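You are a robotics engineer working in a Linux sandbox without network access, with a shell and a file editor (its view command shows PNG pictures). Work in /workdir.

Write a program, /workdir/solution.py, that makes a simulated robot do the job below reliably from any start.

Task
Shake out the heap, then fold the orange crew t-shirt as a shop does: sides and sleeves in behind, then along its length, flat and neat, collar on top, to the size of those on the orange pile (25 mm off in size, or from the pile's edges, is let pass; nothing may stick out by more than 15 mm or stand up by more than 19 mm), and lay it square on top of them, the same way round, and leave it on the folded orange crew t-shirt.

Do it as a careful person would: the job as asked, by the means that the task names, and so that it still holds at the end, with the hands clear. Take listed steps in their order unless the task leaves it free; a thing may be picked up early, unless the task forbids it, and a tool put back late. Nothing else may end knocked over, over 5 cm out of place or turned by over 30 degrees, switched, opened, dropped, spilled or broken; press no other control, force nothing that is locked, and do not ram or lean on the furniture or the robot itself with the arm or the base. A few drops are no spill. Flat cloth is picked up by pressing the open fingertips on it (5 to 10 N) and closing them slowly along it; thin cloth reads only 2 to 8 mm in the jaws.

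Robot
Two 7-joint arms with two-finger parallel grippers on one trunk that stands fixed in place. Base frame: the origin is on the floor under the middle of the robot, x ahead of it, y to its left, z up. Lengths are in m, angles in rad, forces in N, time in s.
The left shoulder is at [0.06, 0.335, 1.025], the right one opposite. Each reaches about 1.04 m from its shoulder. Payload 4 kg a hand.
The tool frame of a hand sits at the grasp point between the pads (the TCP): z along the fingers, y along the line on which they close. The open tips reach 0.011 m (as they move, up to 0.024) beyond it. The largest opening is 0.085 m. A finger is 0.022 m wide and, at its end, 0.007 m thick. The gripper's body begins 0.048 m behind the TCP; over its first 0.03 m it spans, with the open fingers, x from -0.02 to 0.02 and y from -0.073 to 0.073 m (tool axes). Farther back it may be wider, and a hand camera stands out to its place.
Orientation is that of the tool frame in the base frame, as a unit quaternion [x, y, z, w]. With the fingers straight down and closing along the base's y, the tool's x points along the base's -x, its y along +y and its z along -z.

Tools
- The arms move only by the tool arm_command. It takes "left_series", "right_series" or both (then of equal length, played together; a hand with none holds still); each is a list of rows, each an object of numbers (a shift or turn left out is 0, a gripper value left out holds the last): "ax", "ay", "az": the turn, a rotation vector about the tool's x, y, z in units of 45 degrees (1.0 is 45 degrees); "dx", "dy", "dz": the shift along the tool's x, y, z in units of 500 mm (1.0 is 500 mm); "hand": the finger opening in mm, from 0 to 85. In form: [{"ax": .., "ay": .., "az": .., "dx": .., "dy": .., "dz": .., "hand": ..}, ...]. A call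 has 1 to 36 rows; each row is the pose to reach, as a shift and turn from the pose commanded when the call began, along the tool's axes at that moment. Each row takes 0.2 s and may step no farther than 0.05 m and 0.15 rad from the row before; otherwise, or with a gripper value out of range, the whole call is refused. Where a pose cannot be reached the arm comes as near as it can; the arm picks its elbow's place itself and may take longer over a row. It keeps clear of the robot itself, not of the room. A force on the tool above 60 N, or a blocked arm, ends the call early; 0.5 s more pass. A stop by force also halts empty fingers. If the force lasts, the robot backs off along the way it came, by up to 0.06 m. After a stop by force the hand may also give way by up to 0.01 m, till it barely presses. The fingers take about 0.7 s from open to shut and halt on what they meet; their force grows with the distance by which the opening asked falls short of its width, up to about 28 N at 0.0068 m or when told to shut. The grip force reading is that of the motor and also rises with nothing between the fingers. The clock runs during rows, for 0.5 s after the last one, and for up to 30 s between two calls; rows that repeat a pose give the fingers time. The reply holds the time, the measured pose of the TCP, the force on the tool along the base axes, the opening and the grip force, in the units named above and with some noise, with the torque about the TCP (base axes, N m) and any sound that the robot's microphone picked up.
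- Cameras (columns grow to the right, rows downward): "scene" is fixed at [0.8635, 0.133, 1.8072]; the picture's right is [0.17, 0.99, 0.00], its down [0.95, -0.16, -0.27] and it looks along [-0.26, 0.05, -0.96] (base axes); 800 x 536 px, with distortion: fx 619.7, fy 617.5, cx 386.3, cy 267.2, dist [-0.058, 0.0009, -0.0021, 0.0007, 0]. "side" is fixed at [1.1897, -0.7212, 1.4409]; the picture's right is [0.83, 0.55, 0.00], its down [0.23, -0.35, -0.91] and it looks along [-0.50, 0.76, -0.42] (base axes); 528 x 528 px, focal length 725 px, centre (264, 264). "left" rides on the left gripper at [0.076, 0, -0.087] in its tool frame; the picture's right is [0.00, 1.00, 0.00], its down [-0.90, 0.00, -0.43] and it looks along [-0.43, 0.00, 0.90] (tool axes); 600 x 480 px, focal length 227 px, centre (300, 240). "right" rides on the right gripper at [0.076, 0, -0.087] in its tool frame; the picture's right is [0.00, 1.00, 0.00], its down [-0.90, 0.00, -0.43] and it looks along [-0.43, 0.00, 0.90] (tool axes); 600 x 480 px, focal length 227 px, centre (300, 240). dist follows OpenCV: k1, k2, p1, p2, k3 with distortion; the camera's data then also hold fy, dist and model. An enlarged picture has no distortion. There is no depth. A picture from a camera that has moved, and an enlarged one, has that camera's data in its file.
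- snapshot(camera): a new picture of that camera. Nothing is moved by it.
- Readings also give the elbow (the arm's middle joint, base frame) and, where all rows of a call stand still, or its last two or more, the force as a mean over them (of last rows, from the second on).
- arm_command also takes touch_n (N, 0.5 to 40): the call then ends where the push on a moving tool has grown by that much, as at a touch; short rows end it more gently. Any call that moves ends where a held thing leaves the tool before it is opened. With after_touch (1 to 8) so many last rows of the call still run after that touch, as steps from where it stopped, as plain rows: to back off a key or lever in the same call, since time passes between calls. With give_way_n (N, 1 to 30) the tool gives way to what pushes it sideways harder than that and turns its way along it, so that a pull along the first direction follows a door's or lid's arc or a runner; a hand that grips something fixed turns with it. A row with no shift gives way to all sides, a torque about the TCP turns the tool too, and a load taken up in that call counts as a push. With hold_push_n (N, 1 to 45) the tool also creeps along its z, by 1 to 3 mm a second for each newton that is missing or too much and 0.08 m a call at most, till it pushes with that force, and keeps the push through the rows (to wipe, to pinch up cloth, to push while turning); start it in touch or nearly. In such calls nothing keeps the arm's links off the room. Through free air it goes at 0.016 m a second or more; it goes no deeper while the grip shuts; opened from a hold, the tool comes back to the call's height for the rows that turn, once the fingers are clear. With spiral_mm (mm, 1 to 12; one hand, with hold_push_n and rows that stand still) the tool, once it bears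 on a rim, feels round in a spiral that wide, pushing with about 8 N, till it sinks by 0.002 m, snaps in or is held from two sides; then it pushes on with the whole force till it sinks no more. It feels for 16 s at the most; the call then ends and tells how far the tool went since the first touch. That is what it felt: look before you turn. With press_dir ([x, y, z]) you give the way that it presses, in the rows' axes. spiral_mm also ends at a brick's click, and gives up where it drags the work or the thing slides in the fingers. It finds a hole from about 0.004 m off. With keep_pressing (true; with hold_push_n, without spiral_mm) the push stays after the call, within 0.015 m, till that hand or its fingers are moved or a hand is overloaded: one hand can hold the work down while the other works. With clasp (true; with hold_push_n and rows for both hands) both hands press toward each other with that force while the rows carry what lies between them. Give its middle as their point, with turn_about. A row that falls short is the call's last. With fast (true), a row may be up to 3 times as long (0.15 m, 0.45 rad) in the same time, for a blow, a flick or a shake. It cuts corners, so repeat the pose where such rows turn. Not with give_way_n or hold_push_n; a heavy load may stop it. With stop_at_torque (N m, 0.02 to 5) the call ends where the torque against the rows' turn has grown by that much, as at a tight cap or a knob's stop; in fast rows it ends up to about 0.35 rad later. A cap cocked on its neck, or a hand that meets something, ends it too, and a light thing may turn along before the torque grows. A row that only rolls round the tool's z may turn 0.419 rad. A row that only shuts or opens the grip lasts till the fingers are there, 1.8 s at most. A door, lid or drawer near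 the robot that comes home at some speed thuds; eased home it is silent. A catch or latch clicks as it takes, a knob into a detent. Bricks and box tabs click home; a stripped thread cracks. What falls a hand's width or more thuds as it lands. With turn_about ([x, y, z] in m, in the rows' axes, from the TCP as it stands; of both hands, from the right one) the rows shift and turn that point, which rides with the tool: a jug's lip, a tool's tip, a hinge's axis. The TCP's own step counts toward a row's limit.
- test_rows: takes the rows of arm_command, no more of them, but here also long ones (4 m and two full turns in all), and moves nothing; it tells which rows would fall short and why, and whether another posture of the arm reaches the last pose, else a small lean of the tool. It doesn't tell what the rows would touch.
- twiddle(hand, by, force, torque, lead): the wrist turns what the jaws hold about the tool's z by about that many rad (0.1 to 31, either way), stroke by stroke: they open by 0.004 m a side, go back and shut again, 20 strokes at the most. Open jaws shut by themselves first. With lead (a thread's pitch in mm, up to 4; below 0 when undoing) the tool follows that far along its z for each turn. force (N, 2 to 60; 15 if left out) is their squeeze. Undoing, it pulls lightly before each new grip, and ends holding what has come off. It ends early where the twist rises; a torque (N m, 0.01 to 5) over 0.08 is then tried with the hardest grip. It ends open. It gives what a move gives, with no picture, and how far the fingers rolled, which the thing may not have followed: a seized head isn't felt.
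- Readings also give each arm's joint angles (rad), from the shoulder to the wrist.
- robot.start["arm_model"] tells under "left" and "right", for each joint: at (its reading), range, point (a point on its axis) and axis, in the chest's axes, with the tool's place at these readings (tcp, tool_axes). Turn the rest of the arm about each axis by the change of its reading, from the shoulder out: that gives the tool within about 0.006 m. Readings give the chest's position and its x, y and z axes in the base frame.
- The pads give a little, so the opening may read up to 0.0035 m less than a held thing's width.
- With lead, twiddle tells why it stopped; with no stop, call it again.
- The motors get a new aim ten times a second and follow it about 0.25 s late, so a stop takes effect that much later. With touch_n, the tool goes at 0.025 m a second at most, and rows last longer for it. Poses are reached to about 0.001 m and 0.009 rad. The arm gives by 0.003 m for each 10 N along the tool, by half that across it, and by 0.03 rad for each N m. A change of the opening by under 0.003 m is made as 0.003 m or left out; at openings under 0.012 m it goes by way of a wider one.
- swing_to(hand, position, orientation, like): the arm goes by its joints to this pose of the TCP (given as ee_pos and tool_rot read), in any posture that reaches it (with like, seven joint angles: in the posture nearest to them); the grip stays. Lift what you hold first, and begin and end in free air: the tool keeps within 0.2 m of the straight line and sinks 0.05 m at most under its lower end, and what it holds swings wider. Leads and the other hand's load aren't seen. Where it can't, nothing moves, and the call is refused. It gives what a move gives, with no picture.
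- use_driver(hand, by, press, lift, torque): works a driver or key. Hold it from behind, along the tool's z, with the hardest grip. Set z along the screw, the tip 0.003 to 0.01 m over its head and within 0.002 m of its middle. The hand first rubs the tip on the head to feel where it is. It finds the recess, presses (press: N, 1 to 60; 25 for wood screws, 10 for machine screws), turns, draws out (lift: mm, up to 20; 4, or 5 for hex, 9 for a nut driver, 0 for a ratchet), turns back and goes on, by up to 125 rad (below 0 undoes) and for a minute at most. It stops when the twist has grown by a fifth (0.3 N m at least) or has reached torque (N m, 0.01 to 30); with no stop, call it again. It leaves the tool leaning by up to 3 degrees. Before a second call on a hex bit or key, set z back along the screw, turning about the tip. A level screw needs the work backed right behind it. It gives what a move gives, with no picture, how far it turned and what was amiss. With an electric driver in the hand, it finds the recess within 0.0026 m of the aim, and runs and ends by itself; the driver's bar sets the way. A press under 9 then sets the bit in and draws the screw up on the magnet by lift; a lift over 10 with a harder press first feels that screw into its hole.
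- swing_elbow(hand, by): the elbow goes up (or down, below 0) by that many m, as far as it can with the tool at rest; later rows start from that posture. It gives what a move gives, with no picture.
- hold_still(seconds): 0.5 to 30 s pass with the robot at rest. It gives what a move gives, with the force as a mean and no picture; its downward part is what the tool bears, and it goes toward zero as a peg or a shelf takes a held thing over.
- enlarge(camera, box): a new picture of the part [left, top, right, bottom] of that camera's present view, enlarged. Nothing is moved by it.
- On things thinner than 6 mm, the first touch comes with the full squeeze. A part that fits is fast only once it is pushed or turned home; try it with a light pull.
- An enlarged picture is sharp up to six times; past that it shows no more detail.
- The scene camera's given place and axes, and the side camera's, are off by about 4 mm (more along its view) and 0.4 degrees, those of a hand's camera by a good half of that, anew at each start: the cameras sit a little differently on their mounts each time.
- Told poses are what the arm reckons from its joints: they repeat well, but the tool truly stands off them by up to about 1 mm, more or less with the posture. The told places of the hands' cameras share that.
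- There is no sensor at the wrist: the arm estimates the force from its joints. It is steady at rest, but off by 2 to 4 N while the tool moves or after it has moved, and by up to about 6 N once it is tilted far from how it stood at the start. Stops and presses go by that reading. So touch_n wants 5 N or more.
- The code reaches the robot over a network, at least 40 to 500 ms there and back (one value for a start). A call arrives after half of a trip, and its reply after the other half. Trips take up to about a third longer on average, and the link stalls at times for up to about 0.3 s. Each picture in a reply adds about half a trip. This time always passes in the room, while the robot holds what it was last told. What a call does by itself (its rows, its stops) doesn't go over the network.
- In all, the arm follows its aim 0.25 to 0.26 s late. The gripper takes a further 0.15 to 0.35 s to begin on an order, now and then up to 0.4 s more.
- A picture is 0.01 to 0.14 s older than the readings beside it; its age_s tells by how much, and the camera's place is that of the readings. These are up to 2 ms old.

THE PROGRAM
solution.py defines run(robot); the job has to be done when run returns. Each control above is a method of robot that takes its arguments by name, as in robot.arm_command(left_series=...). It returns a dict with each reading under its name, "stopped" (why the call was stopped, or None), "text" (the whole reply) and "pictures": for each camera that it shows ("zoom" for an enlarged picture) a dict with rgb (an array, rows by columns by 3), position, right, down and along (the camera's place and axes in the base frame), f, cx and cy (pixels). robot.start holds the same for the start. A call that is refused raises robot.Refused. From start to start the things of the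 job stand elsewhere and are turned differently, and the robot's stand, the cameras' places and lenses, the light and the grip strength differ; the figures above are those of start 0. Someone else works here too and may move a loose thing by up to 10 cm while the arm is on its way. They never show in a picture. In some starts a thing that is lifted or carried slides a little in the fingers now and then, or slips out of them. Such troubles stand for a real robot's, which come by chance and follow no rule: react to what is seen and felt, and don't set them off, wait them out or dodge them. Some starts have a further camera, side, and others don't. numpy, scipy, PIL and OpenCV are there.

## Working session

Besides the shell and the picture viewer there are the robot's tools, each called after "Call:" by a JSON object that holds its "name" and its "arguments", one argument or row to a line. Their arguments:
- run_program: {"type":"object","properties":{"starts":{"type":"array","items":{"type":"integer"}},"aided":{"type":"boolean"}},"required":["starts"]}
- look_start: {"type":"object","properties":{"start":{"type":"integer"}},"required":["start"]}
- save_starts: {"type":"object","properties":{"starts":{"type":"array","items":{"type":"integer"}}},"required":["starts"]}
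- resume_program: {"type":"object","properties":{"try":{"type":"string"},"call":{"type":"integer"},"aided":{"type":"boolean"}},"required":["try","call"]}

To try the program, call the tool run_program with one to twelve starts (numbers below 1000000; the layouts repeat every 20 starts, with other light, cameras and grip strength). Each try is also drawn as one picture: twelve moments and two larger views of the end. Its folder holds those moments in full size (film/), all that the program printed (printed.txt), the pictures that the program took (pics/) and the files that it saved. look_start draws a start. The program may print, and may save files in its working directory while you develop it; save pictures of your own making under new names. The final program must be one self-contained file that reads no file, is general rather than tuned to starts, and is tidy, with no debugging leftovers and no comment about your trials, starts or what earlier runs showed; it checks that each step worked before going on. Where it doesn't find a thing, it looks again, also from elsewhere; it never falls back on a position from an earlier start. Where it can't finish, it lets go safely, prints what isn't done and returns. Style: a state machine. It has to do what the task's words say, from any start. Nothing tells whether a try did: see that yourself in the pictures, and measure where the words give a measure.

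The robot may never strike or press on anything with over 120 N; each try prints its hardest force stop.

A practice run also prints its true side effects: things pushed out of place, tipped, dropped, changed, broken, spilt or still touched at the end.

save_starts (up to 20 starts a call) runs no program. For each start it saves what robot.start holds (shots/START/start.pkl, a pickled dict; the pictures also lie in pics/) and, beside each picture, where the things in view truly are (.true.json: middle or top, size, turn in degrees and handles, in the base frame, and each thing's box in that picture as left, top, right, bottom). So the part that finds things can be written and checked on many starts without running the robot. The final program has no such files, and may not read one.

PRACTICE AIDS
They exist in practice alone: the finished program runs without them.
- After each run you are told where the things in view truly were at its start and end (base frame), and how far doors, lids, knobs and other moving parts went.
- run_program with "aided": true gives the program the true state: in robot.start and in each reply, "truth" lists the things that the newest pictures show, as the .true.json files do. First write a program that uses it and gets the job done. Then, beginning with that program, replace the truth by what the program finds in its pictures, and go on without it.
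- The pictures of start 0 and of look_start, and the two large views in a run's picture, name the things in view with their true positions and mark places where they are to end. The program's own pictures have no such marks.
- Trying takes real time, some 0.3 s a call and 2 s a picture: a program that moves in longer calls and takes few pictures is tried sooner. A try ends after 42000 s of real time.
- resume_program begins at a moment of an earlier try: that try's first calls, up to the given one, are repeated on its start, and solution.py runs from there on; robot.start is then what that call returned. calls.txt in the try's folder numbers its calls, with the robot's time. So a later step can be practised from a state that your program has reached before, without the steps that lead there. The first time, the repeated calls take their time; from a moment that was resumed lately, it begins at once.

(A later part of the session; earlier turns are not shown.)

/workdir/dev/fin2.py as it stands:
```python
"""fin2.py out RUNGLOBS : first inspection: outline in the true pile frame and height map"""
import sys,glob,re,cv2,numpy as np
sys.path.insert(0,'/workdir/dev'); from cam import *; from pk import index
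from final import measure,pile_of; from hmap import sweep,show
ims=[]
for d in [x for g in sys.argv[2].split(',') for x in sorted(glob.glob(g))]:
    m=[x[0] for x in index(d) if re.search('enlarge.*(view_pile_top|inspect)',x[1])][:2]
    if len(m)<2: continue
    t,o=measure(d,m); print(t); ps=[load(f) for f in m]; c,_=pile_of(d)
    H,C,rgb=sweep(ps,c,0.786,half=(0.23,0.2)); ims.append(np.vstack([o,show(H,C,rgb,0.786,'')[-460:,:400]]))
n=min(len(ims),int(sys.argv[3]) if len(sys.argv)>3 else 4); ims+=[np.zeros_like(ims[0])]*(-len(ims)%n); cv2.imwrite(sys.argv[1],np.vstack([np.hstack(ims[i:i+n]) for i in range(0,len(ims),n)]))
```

```bash
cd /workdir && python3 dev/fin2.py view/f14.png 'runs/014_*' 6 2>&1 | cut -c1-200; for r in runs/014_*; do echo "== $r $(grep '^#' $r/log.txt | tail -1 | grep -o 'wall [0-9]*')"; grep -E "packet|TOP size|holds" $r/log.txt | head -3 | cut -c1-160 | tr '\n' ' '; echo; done
```

```text
5001 L  140  143  139  133  130  131  130 | R -146 -150 -149 -147 -145 -144 -145 | near -188 -192 -188 far  175 | size 294 x 370
5023 L  133  138  138  133  130  130  130 | R -149 -152 -157 -154 -148 -146 -147 | near -180 -190 -190 far  175 | size 296 x 369
5045 L  150  149  147  142  139  136  136 | R -135 -145 -145 -143 -141 -140 -142 | near -189 -192 -189 far  180 | size 298 x 375
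5067 L  150  149  149  143  141  137  141 | R -131 -137 -159 -147 -142 -143 -143 | near -181 -191 -196 far  180 | size 311 x 377
5089 L  143  151  148  144  143  141  136 | R -128 -133 -137 -132 -135 -136 -131 | near -180 -180 -169 far  187 | size 291 x 368
5110 L  157  160  155  147  145  137  140 | R -149 -149 -149 -144 -143 -139 -137 | near -174 -179 -182 far  185 | size 310 x 370
5132 L  133  135  132  127  125  126  125 | R -147 -155 -152 -153 -151 -142 -144 | near -175 -181 -179 far  174 | size 291 x 359
5153 L  149  144  141  135  133  132  130 | R -148 -152 -151 -150 -148 -146 -146 | near -175 -180 -180 far  189 | size 302 x 373
5176 L  152  153  147  142  136  130  132 | R -133 -139 -144 -142 -137 -139 -142 | near -173 -178 -172 far  185 | size 297 x 364
5198 L  154  153  150  142  137  133  135 | R -132 -147 -148 -143 -141 -136 -140 | near -181 -186 -180 far  182 | size 304 x 370
5219 L  157  149  146  140  138  136  135 | R -144 -147 -144 -144 -144 -140 -138 | near -175 -179 -174 far  184 | size 305 x 365
5235 L  152  154  155  150  142  139  134 | R -140 -145 -142 -143 -142 -133 -136 | near -170 -182 -183 far  177 | size 301 x 362
== runs/014_start5001 wall 9867
   packet [0.363, -0.121] 1.1 0.332 0.272    holds [-0.002, 0.1] [0.002, -0.1]    TOP size [0.371, 0.296] lo [-0.192, -0.15] hi [0.18, 0.146] h [0.033, 0.037, 0.043, 0.045] 
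== runs/014_start5023 wall 9804
   packet [0.368, -0.052] -2.2 0.333 0.28    holds [-0.003, 0.107] [0.003, -0.107]    TOP size [0.371, 0.298] lo [-0.192, -0.155] hi [0.179, 0.143] h [0.031, 0.036, 0.046, 0.078] 
== runs/014_start5045 wall 9438
   packet [0.37, -0.126] -1.1 0.316 0.274    holds [-0.002, 0.1] [0.002, -0.1]    TOP size [0.376, 0.298] lo [-0.19, -0.147] hi [0.186, 0.151] h [0.031, 0.033, 0.042, 0.043] 
== runs/014_start5067 wall 10564
   packet [0.357, -0.113] 1.1 0.347 0.282    holds [-0.007, 0.107] [0.007, -0.107]    TOP size [0.378, 0.311] lo [-0.19, -0.162] hi [0.188, 0.149] h [0.027, 0.036, 0.042, 0.043] 
== runs/014_start5089 wall 8803
   packet [0.355, -0.086] 2.8 0.341 0.282    holds [0.003, 0.103] [-0.003, -0.103]    TOP size [0.368, 0.291] lo [-0.178, -0.142] hi [0.19, 0.149] h [0.019, 0.022, 0.03, 0.034] 
== runs/014_start5110 wall 9710
   packet [0.365, -0.047] 0.3 0.346 0.292    holds [-0.003, 0.107] [0.003, -0.107]    TOP size [0.372, 0.31] lo [-0.181, -0.154] hi [0.191, 0.156] h [0.031, 0.034, 0.04, 0.042] 
== runs/014_start5132 wall 12887
   packet [0.363, -0.076] 0.6 0.325 0.272    holds [-0.004, 0.1] [0.004, -0.1]    TOP size [0.363, 0.296] lo [-0.185, -0.157] hi [0.179, 0.139] h [0.027, 0.031, 0.042, 0.043] 
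== runs/014_start5153 wall 9223
   packet [0.359, -0.141] 1.3 0.353 0.276    holds [-0.004, 0.103] [0.004, -0.103]    TOP size [0.375, 0.304] lo [-0.184, -0.155] hi [0.191, 0.15] h [0.031, 0.036, 0.045, 0.046] 
== runs/014_start5176 wall 9408
   packet [0.362, -0.153] 1.2 0.335 0.284    holds [-0.001, 0.103] [0.001, -0.103]    TOP size [0.366, 0.298] lo [-0.179, -0.146] hi [0.186, 0.152] h [0.028, 0.034, 0.042, 0.043] 
== runs/014_start5198 wall 21747
   packet [0.36, -0.178] 2.6 0.345 0.284    holds [0.002, 0.102] [-0.002, -0.102]    TOP size [0.372, 0.307] lo [-0.187, -0.152] hi [0.185, 0.155] h [0.025, 0.028, 0.037, 0.042] 
== runs/014_start5219 wall 9950
   packet [0.362, -0.07] -1.1 0.332 0.278    holds [-0.002, 0.102] [0.002, -0.102]    TOP size [0.368, 0.306] lo [-0.181, -0.148] hi [0.187, 0.157] h [0.025, 0.028, 0.04, 0.099] 
== runs/014_start5235 wall 10163
   packet [0.361, -0.07] 2.0 0.324 0.274    holds [-0.004, 0.104] [0.004, -0.104]    TOP size [0.366, 0.304] lo [-0.184, -0.149] hi [0.182, 0.155] h [0.027, 0.031, 0.046, 0.046] 
```

View /workdir/view/f14.png

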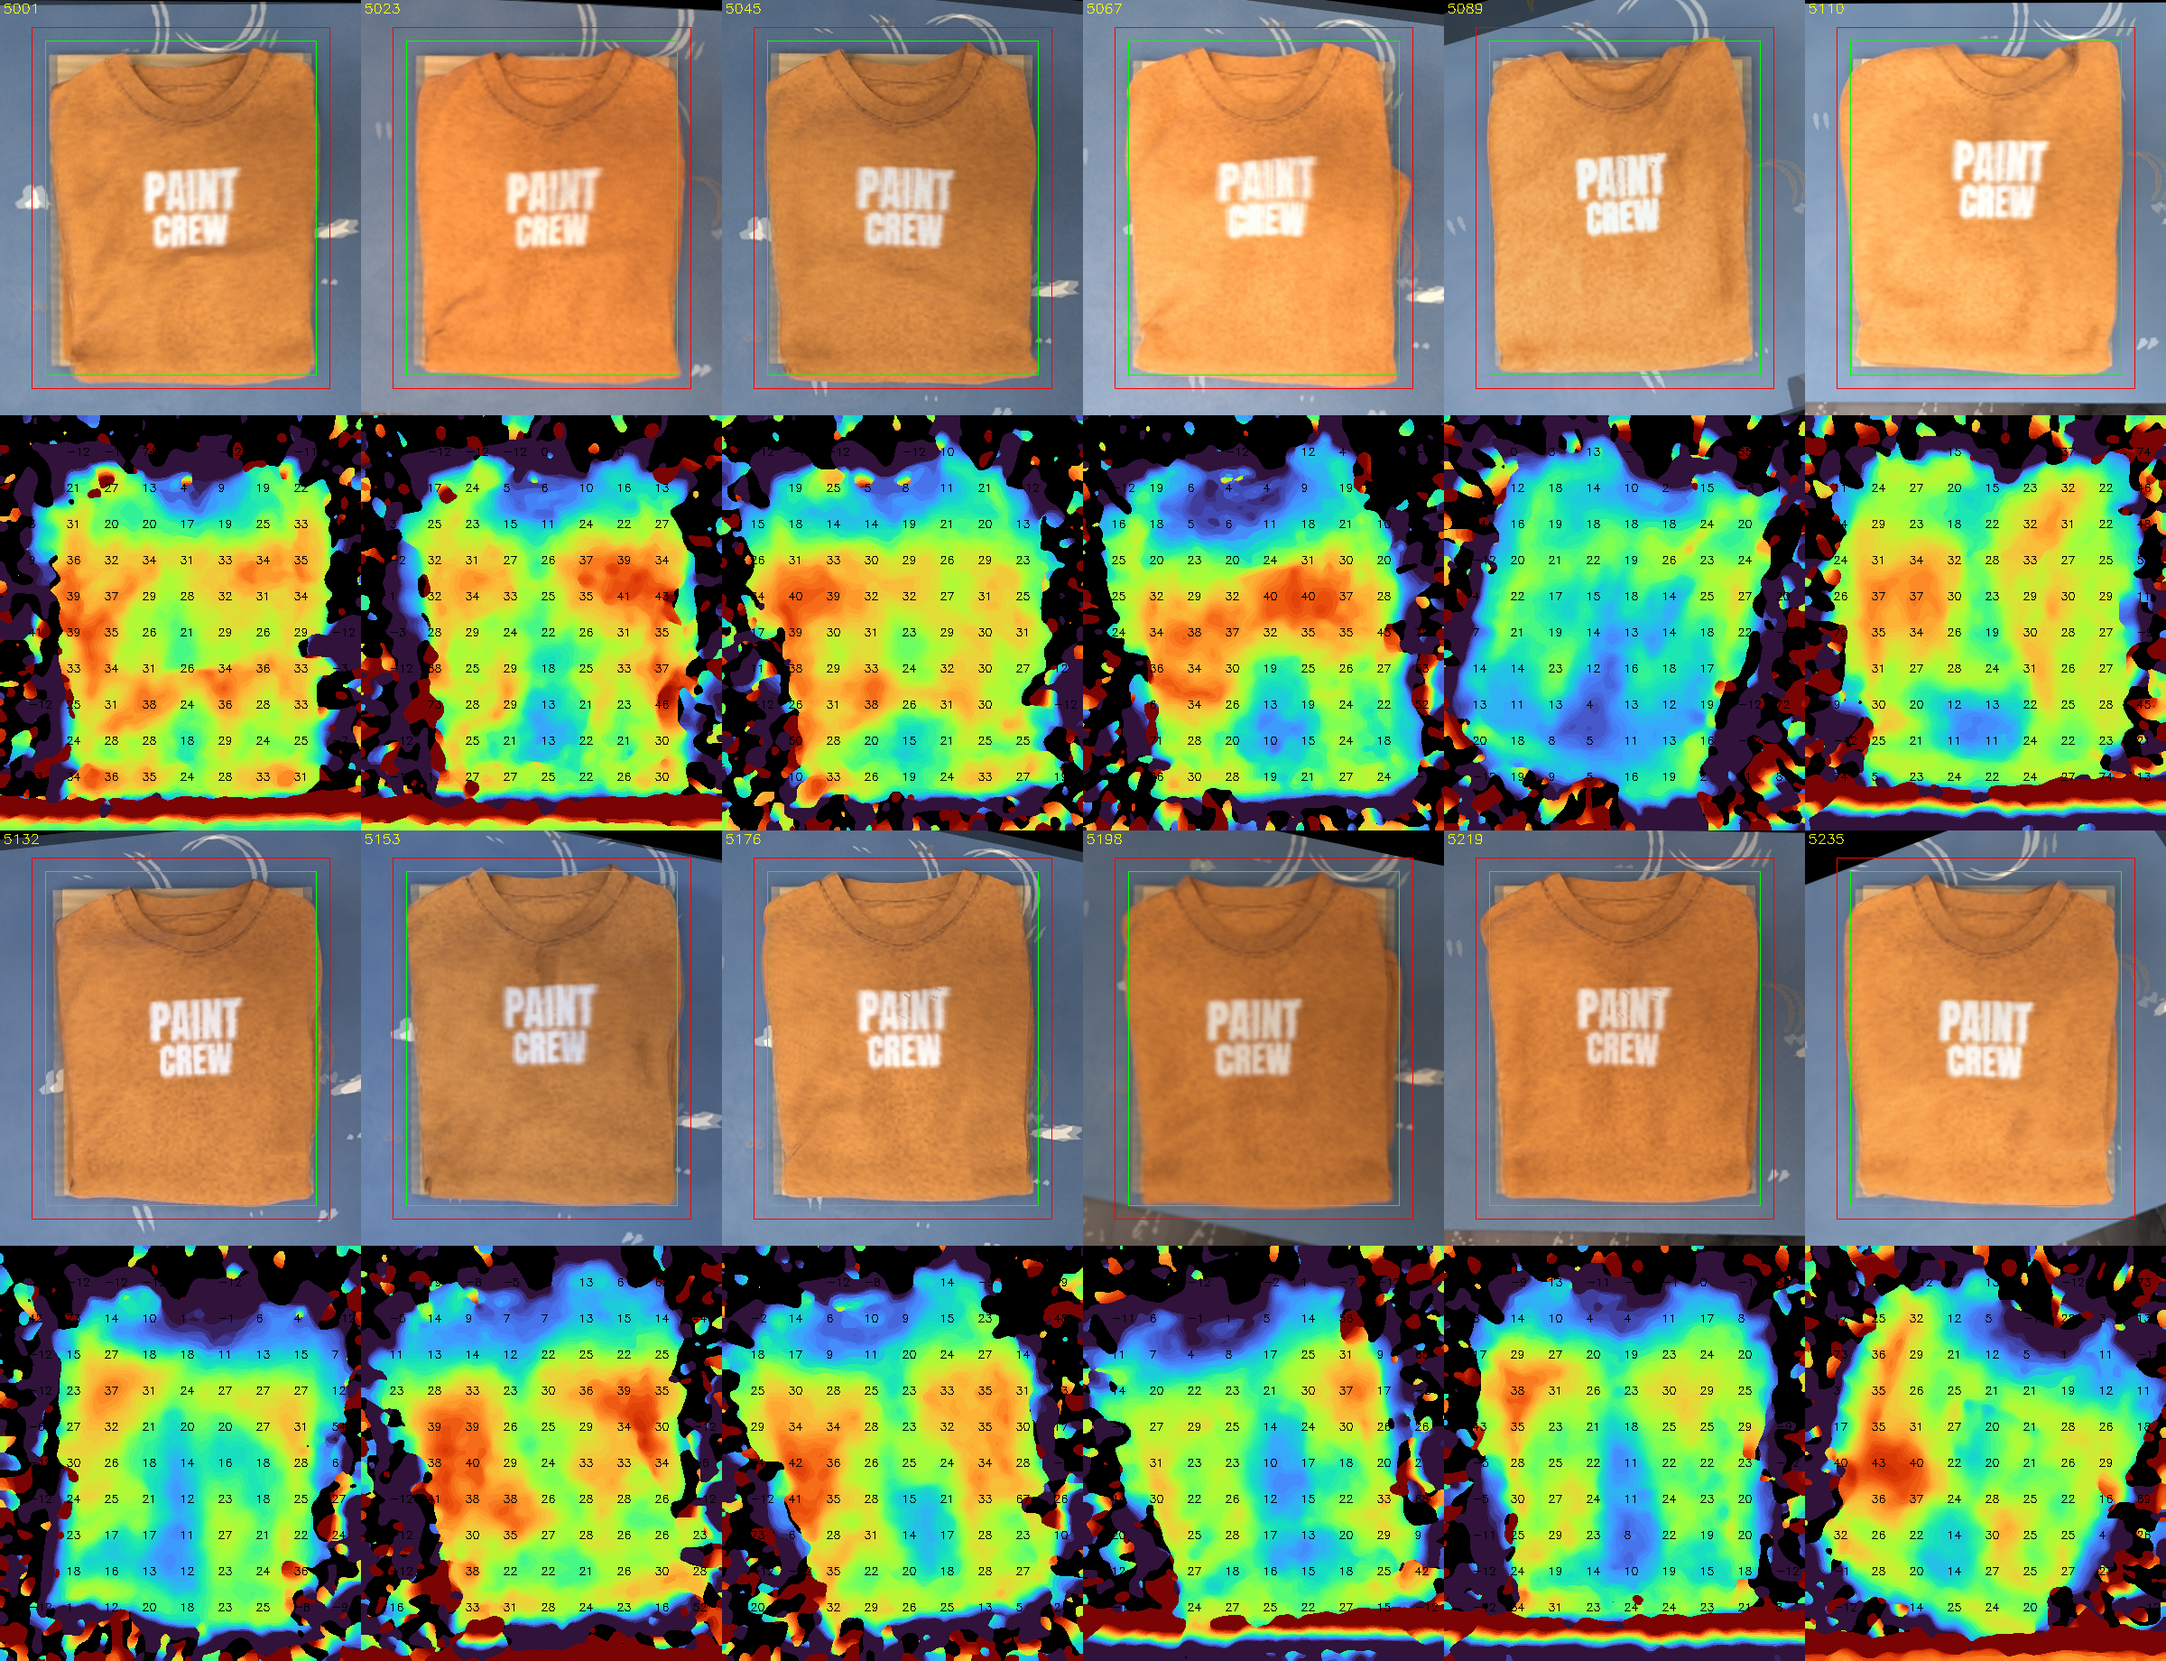

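```bash
cd /workdir && python3 dev/tv.py view/a.png 6 'runs/014_*' 0.33,0.76,-0.36,0.13,0.0014 0.765 'right.*fold_length/look@0'; for r in 5067 5235 5198; do echo == $r; grep -A14 -m1 "STATE take_off" runs/014_start$r/log.txt | grep -E "^#|!" | tail -5 | cut -c1-180; done; grep -h -A3 "take_off/pinch" runs/012_*/log.txt | grep "^#" | cut -c1-150 | head
```

```text
== 5067
#108 take_off/view_pile_top/view_pile_top/over_pile[2] t 253.2 wall 9640 L [0.615, 0.472, 1.163] 85.3 0.1 [0.3, 1.1, 0.5] R [0.489, -0.199, 1.29] 84.7 0.0 [-1.3, 1.0, -1.0]
#110 take_off/view_pile_top/view_pile_top/over_pile[2] t 255.1 wall 9647 L [0.614, 0.372, 1.165] 85.3 0.1 [0.8, 1.2, 1.0] R [0.488, -0.199, 1.29] 84.7 0.1 [-2.9, 0.9, -0.6]
#112 take_off[7] t 259.0 wall 9661 L [0.535, 0.508, 0.872] 59.8 0.1 [2.6, -1.2, 0.4] R [0.488, -0.199, 1.29] 84.7 0.0 [-1.7, 0.8, -1.5]
#113 take_off/pinch[9] t 262.4 wall 9672 L [0.535, 0.507, 0.85] 0.0 32.3 [-0.1, -0.1, 1.8] R [0.488, -0.199, 1.29] 84.7 0.0 [-1.7, 0.9, -1.5]
#114 take_off/pinch[1] t 263.5 wall 9676 L [0.535, 0.508, 0.872] 0.0 31.8 [-0.5, 2.5, -0.4] R [0.488, -0.199, 1.29] 84.7 0.0 [-2.5, 0.9, -0.9]
== 5235
#108 take_off/view_pile_top/view_pile_top/over_pile[2] t 233.4 wall 8861 L [0.582, 0.494, 1.162] 85.1 0.0 [0.8, 1.4, 2.5] R [0.492, -0.2, 1.288] 85.1 0.0 [0.1, -0.2, 0.4]
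#110 take_off/view_pile_top/view_pile_top/over_pile[2] t 234.5 wall 8865 L [0.583, 0.393, 1.163] 85.1 0.1 [-0.1, 2.2, 2.2] R [0.491, -0.2, 1.289] 85.1 0.1 [0.8, 0.4, 3.3]
#112 take_off[7] t 237.0 wall 8874 L [0.653, 0.567, 0.836] 60.1 0.0 [1.3, 0.5, 3.6] R [0.492, -0.2, 1.288] 85.1 0.1 [0.4, 0.2, 2.9]
#113 take_off/pinch[9] t 244.2 wall 9214 L [0.653, 0.567, 0.798] 0.0 20.7 [0.2, -0.5, 6.4] R [0.492, -0.2, 1.289] 85.1 0.0 [0.5, 0.2, 2.8]
#114 take_off/pinch[1] t 245.0 wall 9258 L [0.652, 0.568, 0.816] 0.0 20.2 [0.2, 1.1, 1.8] R [0.492, -0.2, 1.288] 85.1 0.1 [0.8, 1.1, 1.5]
== 5198
#110 take_off/view_pile_top/view_pile_top/over_pile[2] t 242.6 wall 9559 L [0.549, 0.35, 1.162] 85.1 0.1 [-0.7, 1.9, -0.3] R [0.49, -0.199, 1.29] 85.1 0.1 [0.0, 0.8, -0.3]
#112 take_off[7] t 246.1 wall 9572 L [0.709, 0.298, 0.83] 60.5 0.0 [-0.2, 1.0, 0.6] R [0.49, -0.199, 1.29] 85.1 0.0 [0.0, 0.2, 0.5]
#113 take_off/pinch[9] t 250.5 wall 9741 L [0.71, 0.301, 0.8] 7.7 37.4 [-0.8, 2.1, 6.6] R [0.49, -0.199, 1.29] 85.1 0.0 [-0.2, 0.1, 0.5]
#114 take_off/pinch[1] t 251.4 wall 9784 L [0.708, 0.299, 0.815] 7.0 36.6 [-1.7, 0.5, -1.7] R [0.49, -0.199, 1.29] 85.1 0.2 [-0.1, 0.0, 0.5]
#115 take_off[10] t 254.1 wall 9870 L [0.707, 0.297, 1.425] 7.0 36.3 [-1.3, 0.6, -1.9] R [0.49, -0.199, 1.29] 85.1 0.0 [-0.6, 0.6, 0.4]
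#120 take_off/pinch[9] t 232.2 wall 7748 L [0.777, 0.285, 0.797] 1.6 21.7 [0.0, -1.3, 6.1] R [0.489, -0.201, 1.288] 85.3 0.0 [0.4, -0.1, 1.6]
#121 take_off/pinch[1] t 233.7 wall 7834 L [0.776, 0.284, 0.817] 1.6 21.4 [0.8, -1.3, 0.0] R [0.489, -0.2, 1.288] 85.3 0.1 [0.9, -0.2, 1.8]
#122 take_off[11] t 236.7 wall 7949 L [0.779, 0.284, 1.436] 1.6 22.2 [-2.0, 1.4, -0.7] R [0.489, -0.2, 1.288] 85.3 0.0 [0.9, 0.3, 1.6]
```

View /workdir/view/a.png

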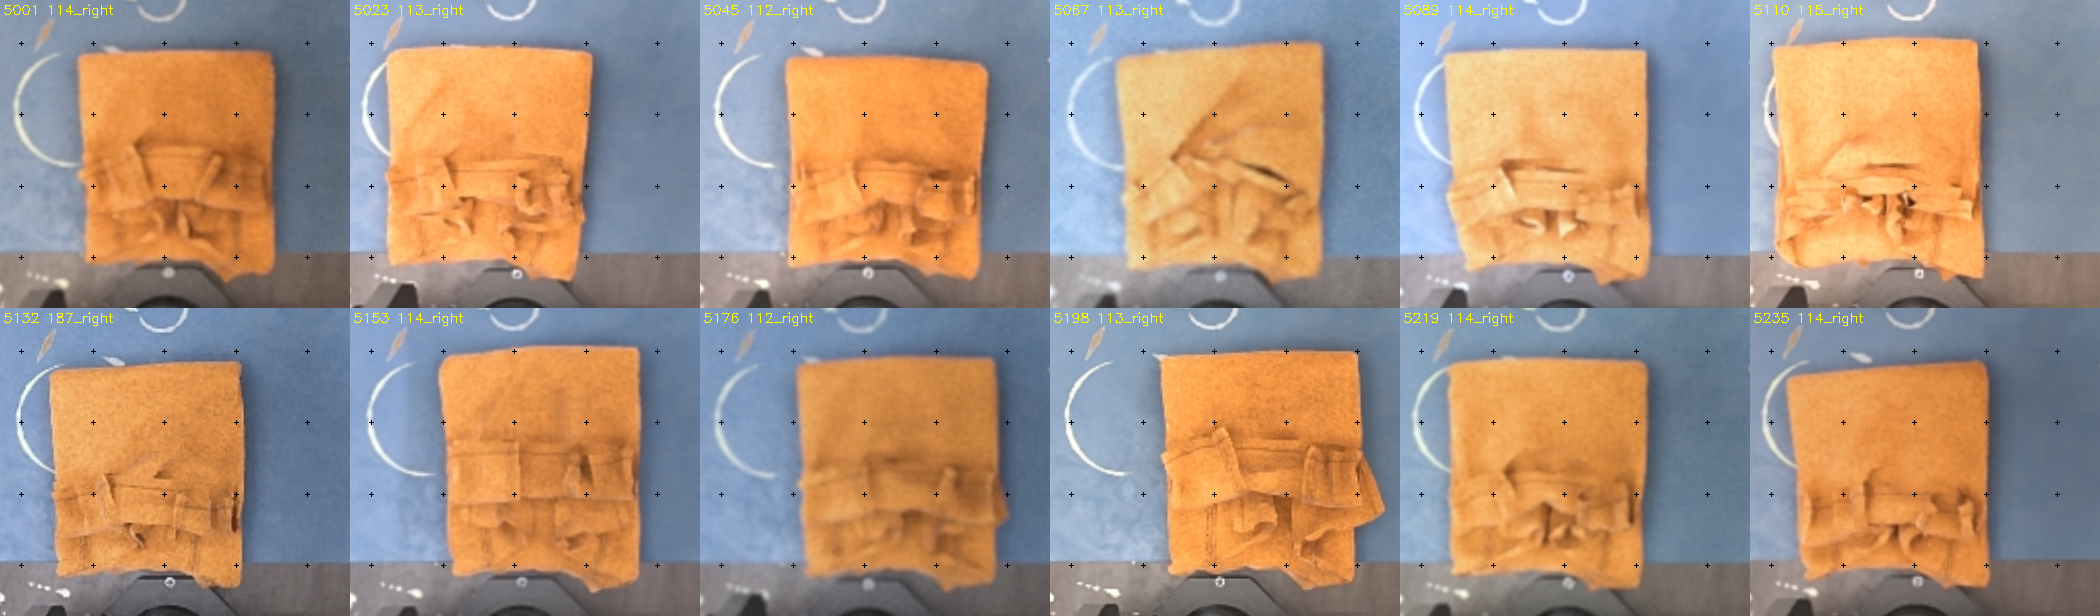

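```bash
cd /workdir; ls; wc -l src/*
```

```text
dev
pics
runs
shots
solution.py
src
start0
view
   85 src/1_head.py
  273 src/2_arms.py
  274 src/3_sight.py
  100 src/4_scene.py
  561 src/5_job.py
 1293 total
```

```bash
cd /workdir; cat src/1_head* src/2_arms*
```

```text
"""Shake out a heaped T-shirt, fold it as a shop does and lay it on the pile.

Cloth that hangs from one corner has the opposite corner lowest. That leads from
the heap to a hold on both sleeves, and from there to the hem. Laid out by its
hem, back up, the shirt has its sides and then its hem end folded over. Lifted by
that fold, it turns collar side up as it is laid on the pile. The hand cameras
check every step.

Lengths are in m, angles in rad, and places in the robot's base frame.
"""

import re
from collections import namedtuple

import cv2
import numpy as np
from scipy import ndimage
from scipy.spatial.transform import Rotation

HANDS = ("left", "right")
OTHER = {"left": "right", "right": "left"}
SIDE = {"left": 1.0, "right": -1.0}
UP = np.array([0.0, 0.0, 1.0])

# The robot. A hand's "tip" is the point between the ends of its shut fingers.
SHOULDER = {hand: np.array([0.06, 0.335 * SIDE[hand], 1.025]) for hand in HANDS}
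UPPER_ARM, FOREARM, WRIST_TO_TIP, TCP_TO_TIP = 0.4208, 0.3143, 0.3335, 0.024
WRIST_BEND, FOLDED_ARM = 1.97, 0.3
FULL_REACH, PINCH_REACH = 1.06, 1.032
OPEN, EMPTY_GAP, ALL_LAYERS_GAP = 0.085, 0.0007, 0.0055

# Where the hands look from, and by how much they shift to look again.
LOOKOUT = {"left": np.array([0.49, 0.14, 1.29]), "right": np.array([0.49, -0.2, 1.29])}
OTHER_VIEWS = ((0.15, 0.1, 0.05), (0.0, -0.12, 0.12), (0.25, 0.0, -0.05))

# The shirt, spread out.
BODY_WIDTH, BODY_LENGTH, SLEEVE_SPAN, DIAGONAL = 0.46, 0.675, 0.68, 0.78
SLEEVE_FROM_HEM, ARMPIT_FROM_HEM = 0.56, 0.4

# The folds. The allowances make up for the cloth that a crease takes and that a pinch drags.
# The sides are folded narrower than the pile, as they ease apart while the shirt hangs.
HEM_FROM_EDGE = 0.63
NARROWER = {"hem": 0.013, "sleeve": 0.023}
SIDE_ALLOWANCE = {"hem": -0.001, "sleeve": 0.024}
LENGTH_ALLOWANCE = 0.032
CARRY_INSET, CARRY_BITE = 0.04, 0.015

# What the task lets pass, and when the robot stops trying (s).
OFF_SIZE, STICK_OUT, STAND_UP = 0.025, 0.015, 0.019
MOST_TROUBLES, LAST_TAKE_OFF, LAST_PICK = 12, 520, 720


class Trouble(Exception):
    """A step did not work; the job goes on from a new look."""


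class Slipped(Trouble):
    """Cloth has left a hand."""


class OutOfReach(Trouble):
    """A hand cannot pinch where it should."""


class Missing(Trouble):
    """The shirt is not to be seen on the table."""


# What a measurement raises where a picture shows nothing of the expected kind.
UNMEASURABLE = (ValueError, LookupError, cv2.error)


def unit(vector):
    vector = np.asarray(vector, float)
    return vector / (np.linalg.norm(vector) + 1e-12)


def distance(a, b):
    return float(np.linalg.norm(np.subtract(a, b)))


def raised(point, height):
    return np.array([point[0], point[1], height])


# ---------------------------------------------------------------------------- arms

# A point on a hand's way. What is left out stays as it is; pace is the step per row.
Via = namedtuple("Via", "tip turn grip pace", defaults=(None,) * 4)


def aim(yaw=0.0, tilt=0.0):
    """Fingers down and then tilted toward the yaw, with the camera ahead of them."""
    return Rotation.from_euler("ZYX", [yaw, -tilt, np.pi])


def bearing(hand, point):
    return np.arctan2(point[1] - SHOULDER[hand][1], point[0] - SHOULDER[hand][0])


def reach(hand, point):
    return distance(point, SHOULDER[hand])


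def attainable(hand, tip, fingers, arm):
    """Whether an arm stretched to no more than that length can point its fingers so."""
    wrist = tip - WRIST_TO_TIP * fingers - SHOULDER[hand]
    span = np.linalg.norm(wrist)
    if not FOLDED_ARM <= span <= arm:
        return False
    out = wrist / span
    dip = np.arccos(np.clip((span**2 + FOREARM**2 - UPPER_ARM**2) / (2 * span * FOREARM), -1, 1))
    forearm = np.cos(dip) * out - np.sin(dip) * unit(UP - out * out[2])
    return forearm @ fingers > np.cos(WRIST_BEND)


def leaned(hand, tip, turn):
    """The orientation, leaned as far as the reach needs: outward for far places, down for near ones."""
    fingers = turn.apply(UP)
    arm = max(np.interp(tip[2], [0.82, 1.1], [0.725, 0.7]),
              min(0.7335, reach(hand, tip) - WRIST_TO_TIP + 0.006))
    if attainable(hand, tip, fingers, arm):
        return turn
    line = -UP if reach(hand, tip - WRIST_TO_TIP * fingers) < FOLDED_ARM else unit(tip - SHOULDER[hand])
    axis = unit(np.cross(fingers, line))
    across = np.cross(axis, fingers)

    def will_do(angle):
        return attainable(hand, tip, fingers * np.cos(angle) + across * np.sin(angle), arm)

    most = np.arccos(min(fingers @ line, 1.0))
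    high = next((angle for angle in np.arange(0.1, most, 0.1) if will_do(angle)), most)
    low = max(high - 0.1, 0.0)
    for _ in range(7):
        middle = (low + high) / 2
        low, high = (low, middle) if will_do(middle) else (middle, high)
    return Rotation.from_rotvec(axis * high) * turn


def level_aim(hand, tip, yaw=None, tilt=0.0):
    """The steepest orientation near that yaw which gets there with both fingertips level."""
    straight = bearing(hand, tip)
    yaw = straight if yaw is None else yaw
    for share in np.linspace(0, 1, 6):
        for lean in np.arange(tilt, 0.76 + 0.4 * share, 0.02):
            turn = aim(yaw + (straight - yaw) * share, lean)
            if attainable(hand, tip, turn.apply(UP), 0.718):
                return turn
    return aim(straight, 1.15)


def fingertip_drop(turn, opening):
    """How far the lowest edge of the tilted fingertips lies under the tip."""
    x_axis, y_axis, _ = np.abs(turn.inv().apply(UP))
    return 0.011 * x_axis + (opening / 2 + 0.007) * y_axis


def between(start, end, share):
    return start * Rotation.from_rotvec((start.inv() * end).as_rotvec() * share)


def tcp_of(pose):
    return pose.tip - TCP_TO_TIP * pose.turn.apply(UP)


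def rows_needed(start, end, step, turn):
    return max(distance(tcp_of(start), tcp_of(end)) / step, (start.turn.inv() * end.turn).magnitude() / turn)


class Arms:
    """Moves the hands along ways given in the base frame, and watches their grips."""

    def __init__(self, robot):
        self.robot = robot
        self.readings = robot.start
        self.holding = set()

    def turn(self, hand):
        return Rotation.from_quat(self.readings[hand + "_tool_rot"])

    def tip(self, hand):
        return self.readings[hand + "_ee_pos"] + TCP_TO_TIP * self.turn(hand).apply(UP)

    def pose(self, hand):
        return Via(self.tip(hand), self.turn(hand))

    def spread(self):
        return distance(self.tip("left"), self.tip("right"))

    def gap(self, hand):
        return self.readings[hand + "_finger_gap"]

    def time(self):
        return self.readings["time"]

    def picture(self, hand):
        return self.robot.snapshot(camera=hand)["pictures"][hand]

    def move(self, ways, pace=0.047, eased=False, **options):
        """Takes each hand through its vias; vias of the same number are passed together."""
        poses = {hand: self.pose(hand) for hand in ways}
        paths = {hand: [] for hand in ways}
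        fastest = 0.0
        for number in range(max(map(len, ways.values()))):
            vias = {hand: way[number] if number < len(way) else Via() for hand, way in ways.items()}
            step = min((via.pace for via in vias.values() if via.pace), default=pace)
            goals = {hand: Via(*(old if new is None else new for old, new in zip(poses[hand], via)))
                     for hand, via in vias.items()}
            for hand, leg in self._leg(poses, goals, step, eased).items():
                paths[hand] += leg
            poses, fastest = goals, max(fastest, step)
        self.play(paths, **options, **({"fast": True} if fastest > 0.05 else {}))

    @staticmethod
    def _leg(starts, goals, step, eased):
        """Poses on straight lines, held within reach: evenly timed, or eased in and out."""
        def pose_at(hand, share):
            start, goal = starts[hand], goals[hand]
            tip = start.tip + (np.asarray(goal.tip) - start.tip) * share
            tip = SHOULDER[hand] + (tip - SHOULDER[hand]) * min(1.0, FULL_REACH / reach(hand, tip))
            return Via(tip, leaned(hand, tip, between(start.turn, goal.turn, share)), goal.grip)

        shares = np.linspace(0, 1, 13)
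        cost = np.full(len(shares) - 1, 1e-6)
        for hand in starts:
            poses = [pose_at(hand, share) for share in shares]
            cost = np.maximum(cost, [rows_needed(a, b, step, 0.3 if step > 0.05 else 0.135)
                                     for a, b in zip(poses, poses[1:])])
        total = np.concatenate([[0], np.cumsum(cost)])
        count = max(1, int(np.ceil(total[-1] * (1.5 if eased else 1) - 0.01)))
        progress = np.arange(1, count + 1) / count
        if eased:
            progress = progress**2 * (3 - 2 * progress)
        return {hand: [pose_at(hand, share) for share in np.interp(progress * total[-1], total, shares)]
                for hand in starts}

    def _within_limits(self, paths, scale):
        """The paths, with every step that is too long for one row cut into pieces."""
        last = {hand: self.pose(hand) for hand in paths}
        result = {hand: [] for hand in paths}
        for poses in zip(*paths.values()):
            poses = dict(zip(paths, poses))
            count = 1 + int(max(rows_needed(last[hand], poses[hand], 0.0495 * scale, 0.148 * scale) for hand in paths))
            for hand, end in poses.items():
                start = last[hand]
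                result[hand] += [Via(start.tip + (end.tip - start.tip) * k / count,
                                     between(start.turn, end.turn, k / count), end.grip)
                                 for k in range(1, count + 1)]
            last = poses
        return result

    def _rows(self, hand, poses):
        origin, back = tcp_of(self.pose(hand)), self.turn(hand).inv()
        rows = []
        for pose in poses:
            shift = back.apply(tcp_of(pose) - origin) / 0.5
            turn = (back * pose.turn).as_rotvec() / (np.pi / 4)
            row = dict(zip(("dx", "dy", "dz", "ax", "ay", "az"), map(float, (*shift, *turn))))
            if pose.grip is not None:
                row["hand"] = 1000 * float(pose.grip)
            rows.append(row)
        return rows

    def play(self, paths, **options):
        """Plays poses row by row, and goes on after a call that ended early for no harm."""
        for _ in range(10):
            paths = self._within_limits(paths, 3 if options.get("fast") else 1)
            count = len(next(iter(paths.values())))
            series = {hand + "_series": self._rows(hand, path[:36]) for hand, path in paths.items()}
            self.readings = self.robot.arm_command(**series, **options)
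            stop = self.readings["stopped"] or ""
            if "passed its limit" in stop or "blocked" in stop:
                raise Trouble("a hand met something")
            self._check_grips()
            if "as much as was asked" in stop:
                return
            early = re.search(r"(?:stopped in|out of reach.*?) row (\d+)", self.readings["text"])
            done = int(early.group(1)) if early else min(count, 36)
            if stop:
                done -= 1
            elif done >= count:
                if max(distance(self.tip(hand), path[-1].tip) for hand, path in paths.items()) < 0.06:
                    return
                break
            elif early:
                done = min(done + 1, count - 1)
            paths = {hand: path[done:] for hand, path in paths.items()}
        raise Trouble("a hand did not get to its place")

    def _check_grips(self):
        empty = {hand for hand in self.holding if self.gap(hand) < EMPTY_GAP}
        self.holding -= empty
        if empty:
            raise Slipped("no cloth in the %s hand" % " and the ".join(sorted(empty)))

    def swing(self, hand, tip):
        """Brings an empty hand to a place for looking down, with the elbow up."""
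        pose = Via(tip, aim(0, 0.35))
        self.readings = self.robot.swing_to(
            hand=hand, position=tcp_of(pose).tolist(), orientation=pose.turn.as_quat().tolist(),
            like=[-SIDE[hand] * bearing(hand, tip), 0.1, 0, 1.0, 0, 1.65, 0])

    def contorted(self, hand):
        joints = self.readings[hand + "_joint angles"]
        return joints[1] < 0 or abs(joints[2]) > 0.55 or abs(joints[4]) > 0.9

    def pinch(self, openings, rows, slides=None):
        """Presses the open fingertips on the cloth for so many rows, shuts them along it and tries the hold.

        A hand with a slide moves by it while it shuts, so that one of its fingers stays in place.
        Gives the height of the surface that was felt.
        """
        paths = {}
        for hand, opening in openings.items():
            tip, turn = self.tip(hand), self.turn(hand)
            paths[hand] = [Via(tip, turn, opening)] * rows
            if slides:
                paths[hand] += [Via(tip + share * raised(slides[hand], 0), turn, opening + share * (0.014 - opening))
                                for share in (1 / 3, 2 / 3, 1)]
            paths[hand].append(paths[hand][-1]._replace(grip=0.0))
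        down = unit(np.mean([self.turn(hand).inv().apply(-UP) for hand in openings], axis=0))
        self.play(paths, hold_push_n=8, press_dir=down.tolist())
        surface = min(self.tip(hand)[2] - fingertip_drop(self.turn(hand), 0) for hand in openings) - 0.002
        self.holding |= set(openings)
        self.move({hand: [Via(self.tip(hand) + 0.022 * UP, grip=0.0)] for hand in openings})
        return surface

    def holds_all_layers(self):
        """Whether both hands hold the whole thickness of a fold, once their fingers have settled."""
        if min(self.readings[hand + "_grasp_force"] for hand in HANDS) < 15:
            self.move({hand: [Via(grip=0.0), Via()] for hand in HANDS})
        return min(map(self.gap, HANDS)) > ALL_LAYERS_GAP

    def release(self, ways, opening=0.045):
        """Opens the hands where they are, then takes them along their ways."""
        self.holding -= set(ways)
        self.move({hand: [Via(grip=opening), Via()] + way for hand, way in ways.items()})

    def shake(self, times):
        """Jerks the holding hands down and up about the shoulders."""
        dips = [Rotation.from_rotvec([0, angle, 0]) for angle in [0.13, 0.26, 0.13, 0] * times + [0]]
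        self.play({hand: [Via(SHOULDER[hand] + dip.apply(self.tip(hand) - SHOULDER[hand]), dip * self.turn(hand))
                          for dip in dips] for hand in sorted(self.holding)}, fast=True)

    def pull_taut(self, expected):
        """Draws the hands apart till the cloth resists, eases off, and gives the taut length."""
        def apart(by):
            return {hand: [Via(self.tip(hand) + (0, SIDE[hand] * by / 2, 0))] for hand in HANDS}

        for force in (5.5, 8):
            self.move(apart(expected + 0.05 - self.spread()), 0.005, touch_n=force)
            length = self.spread()
            self.move(apart(-0.016))
            if length > 0.93 * expected:
                break
        return length
```

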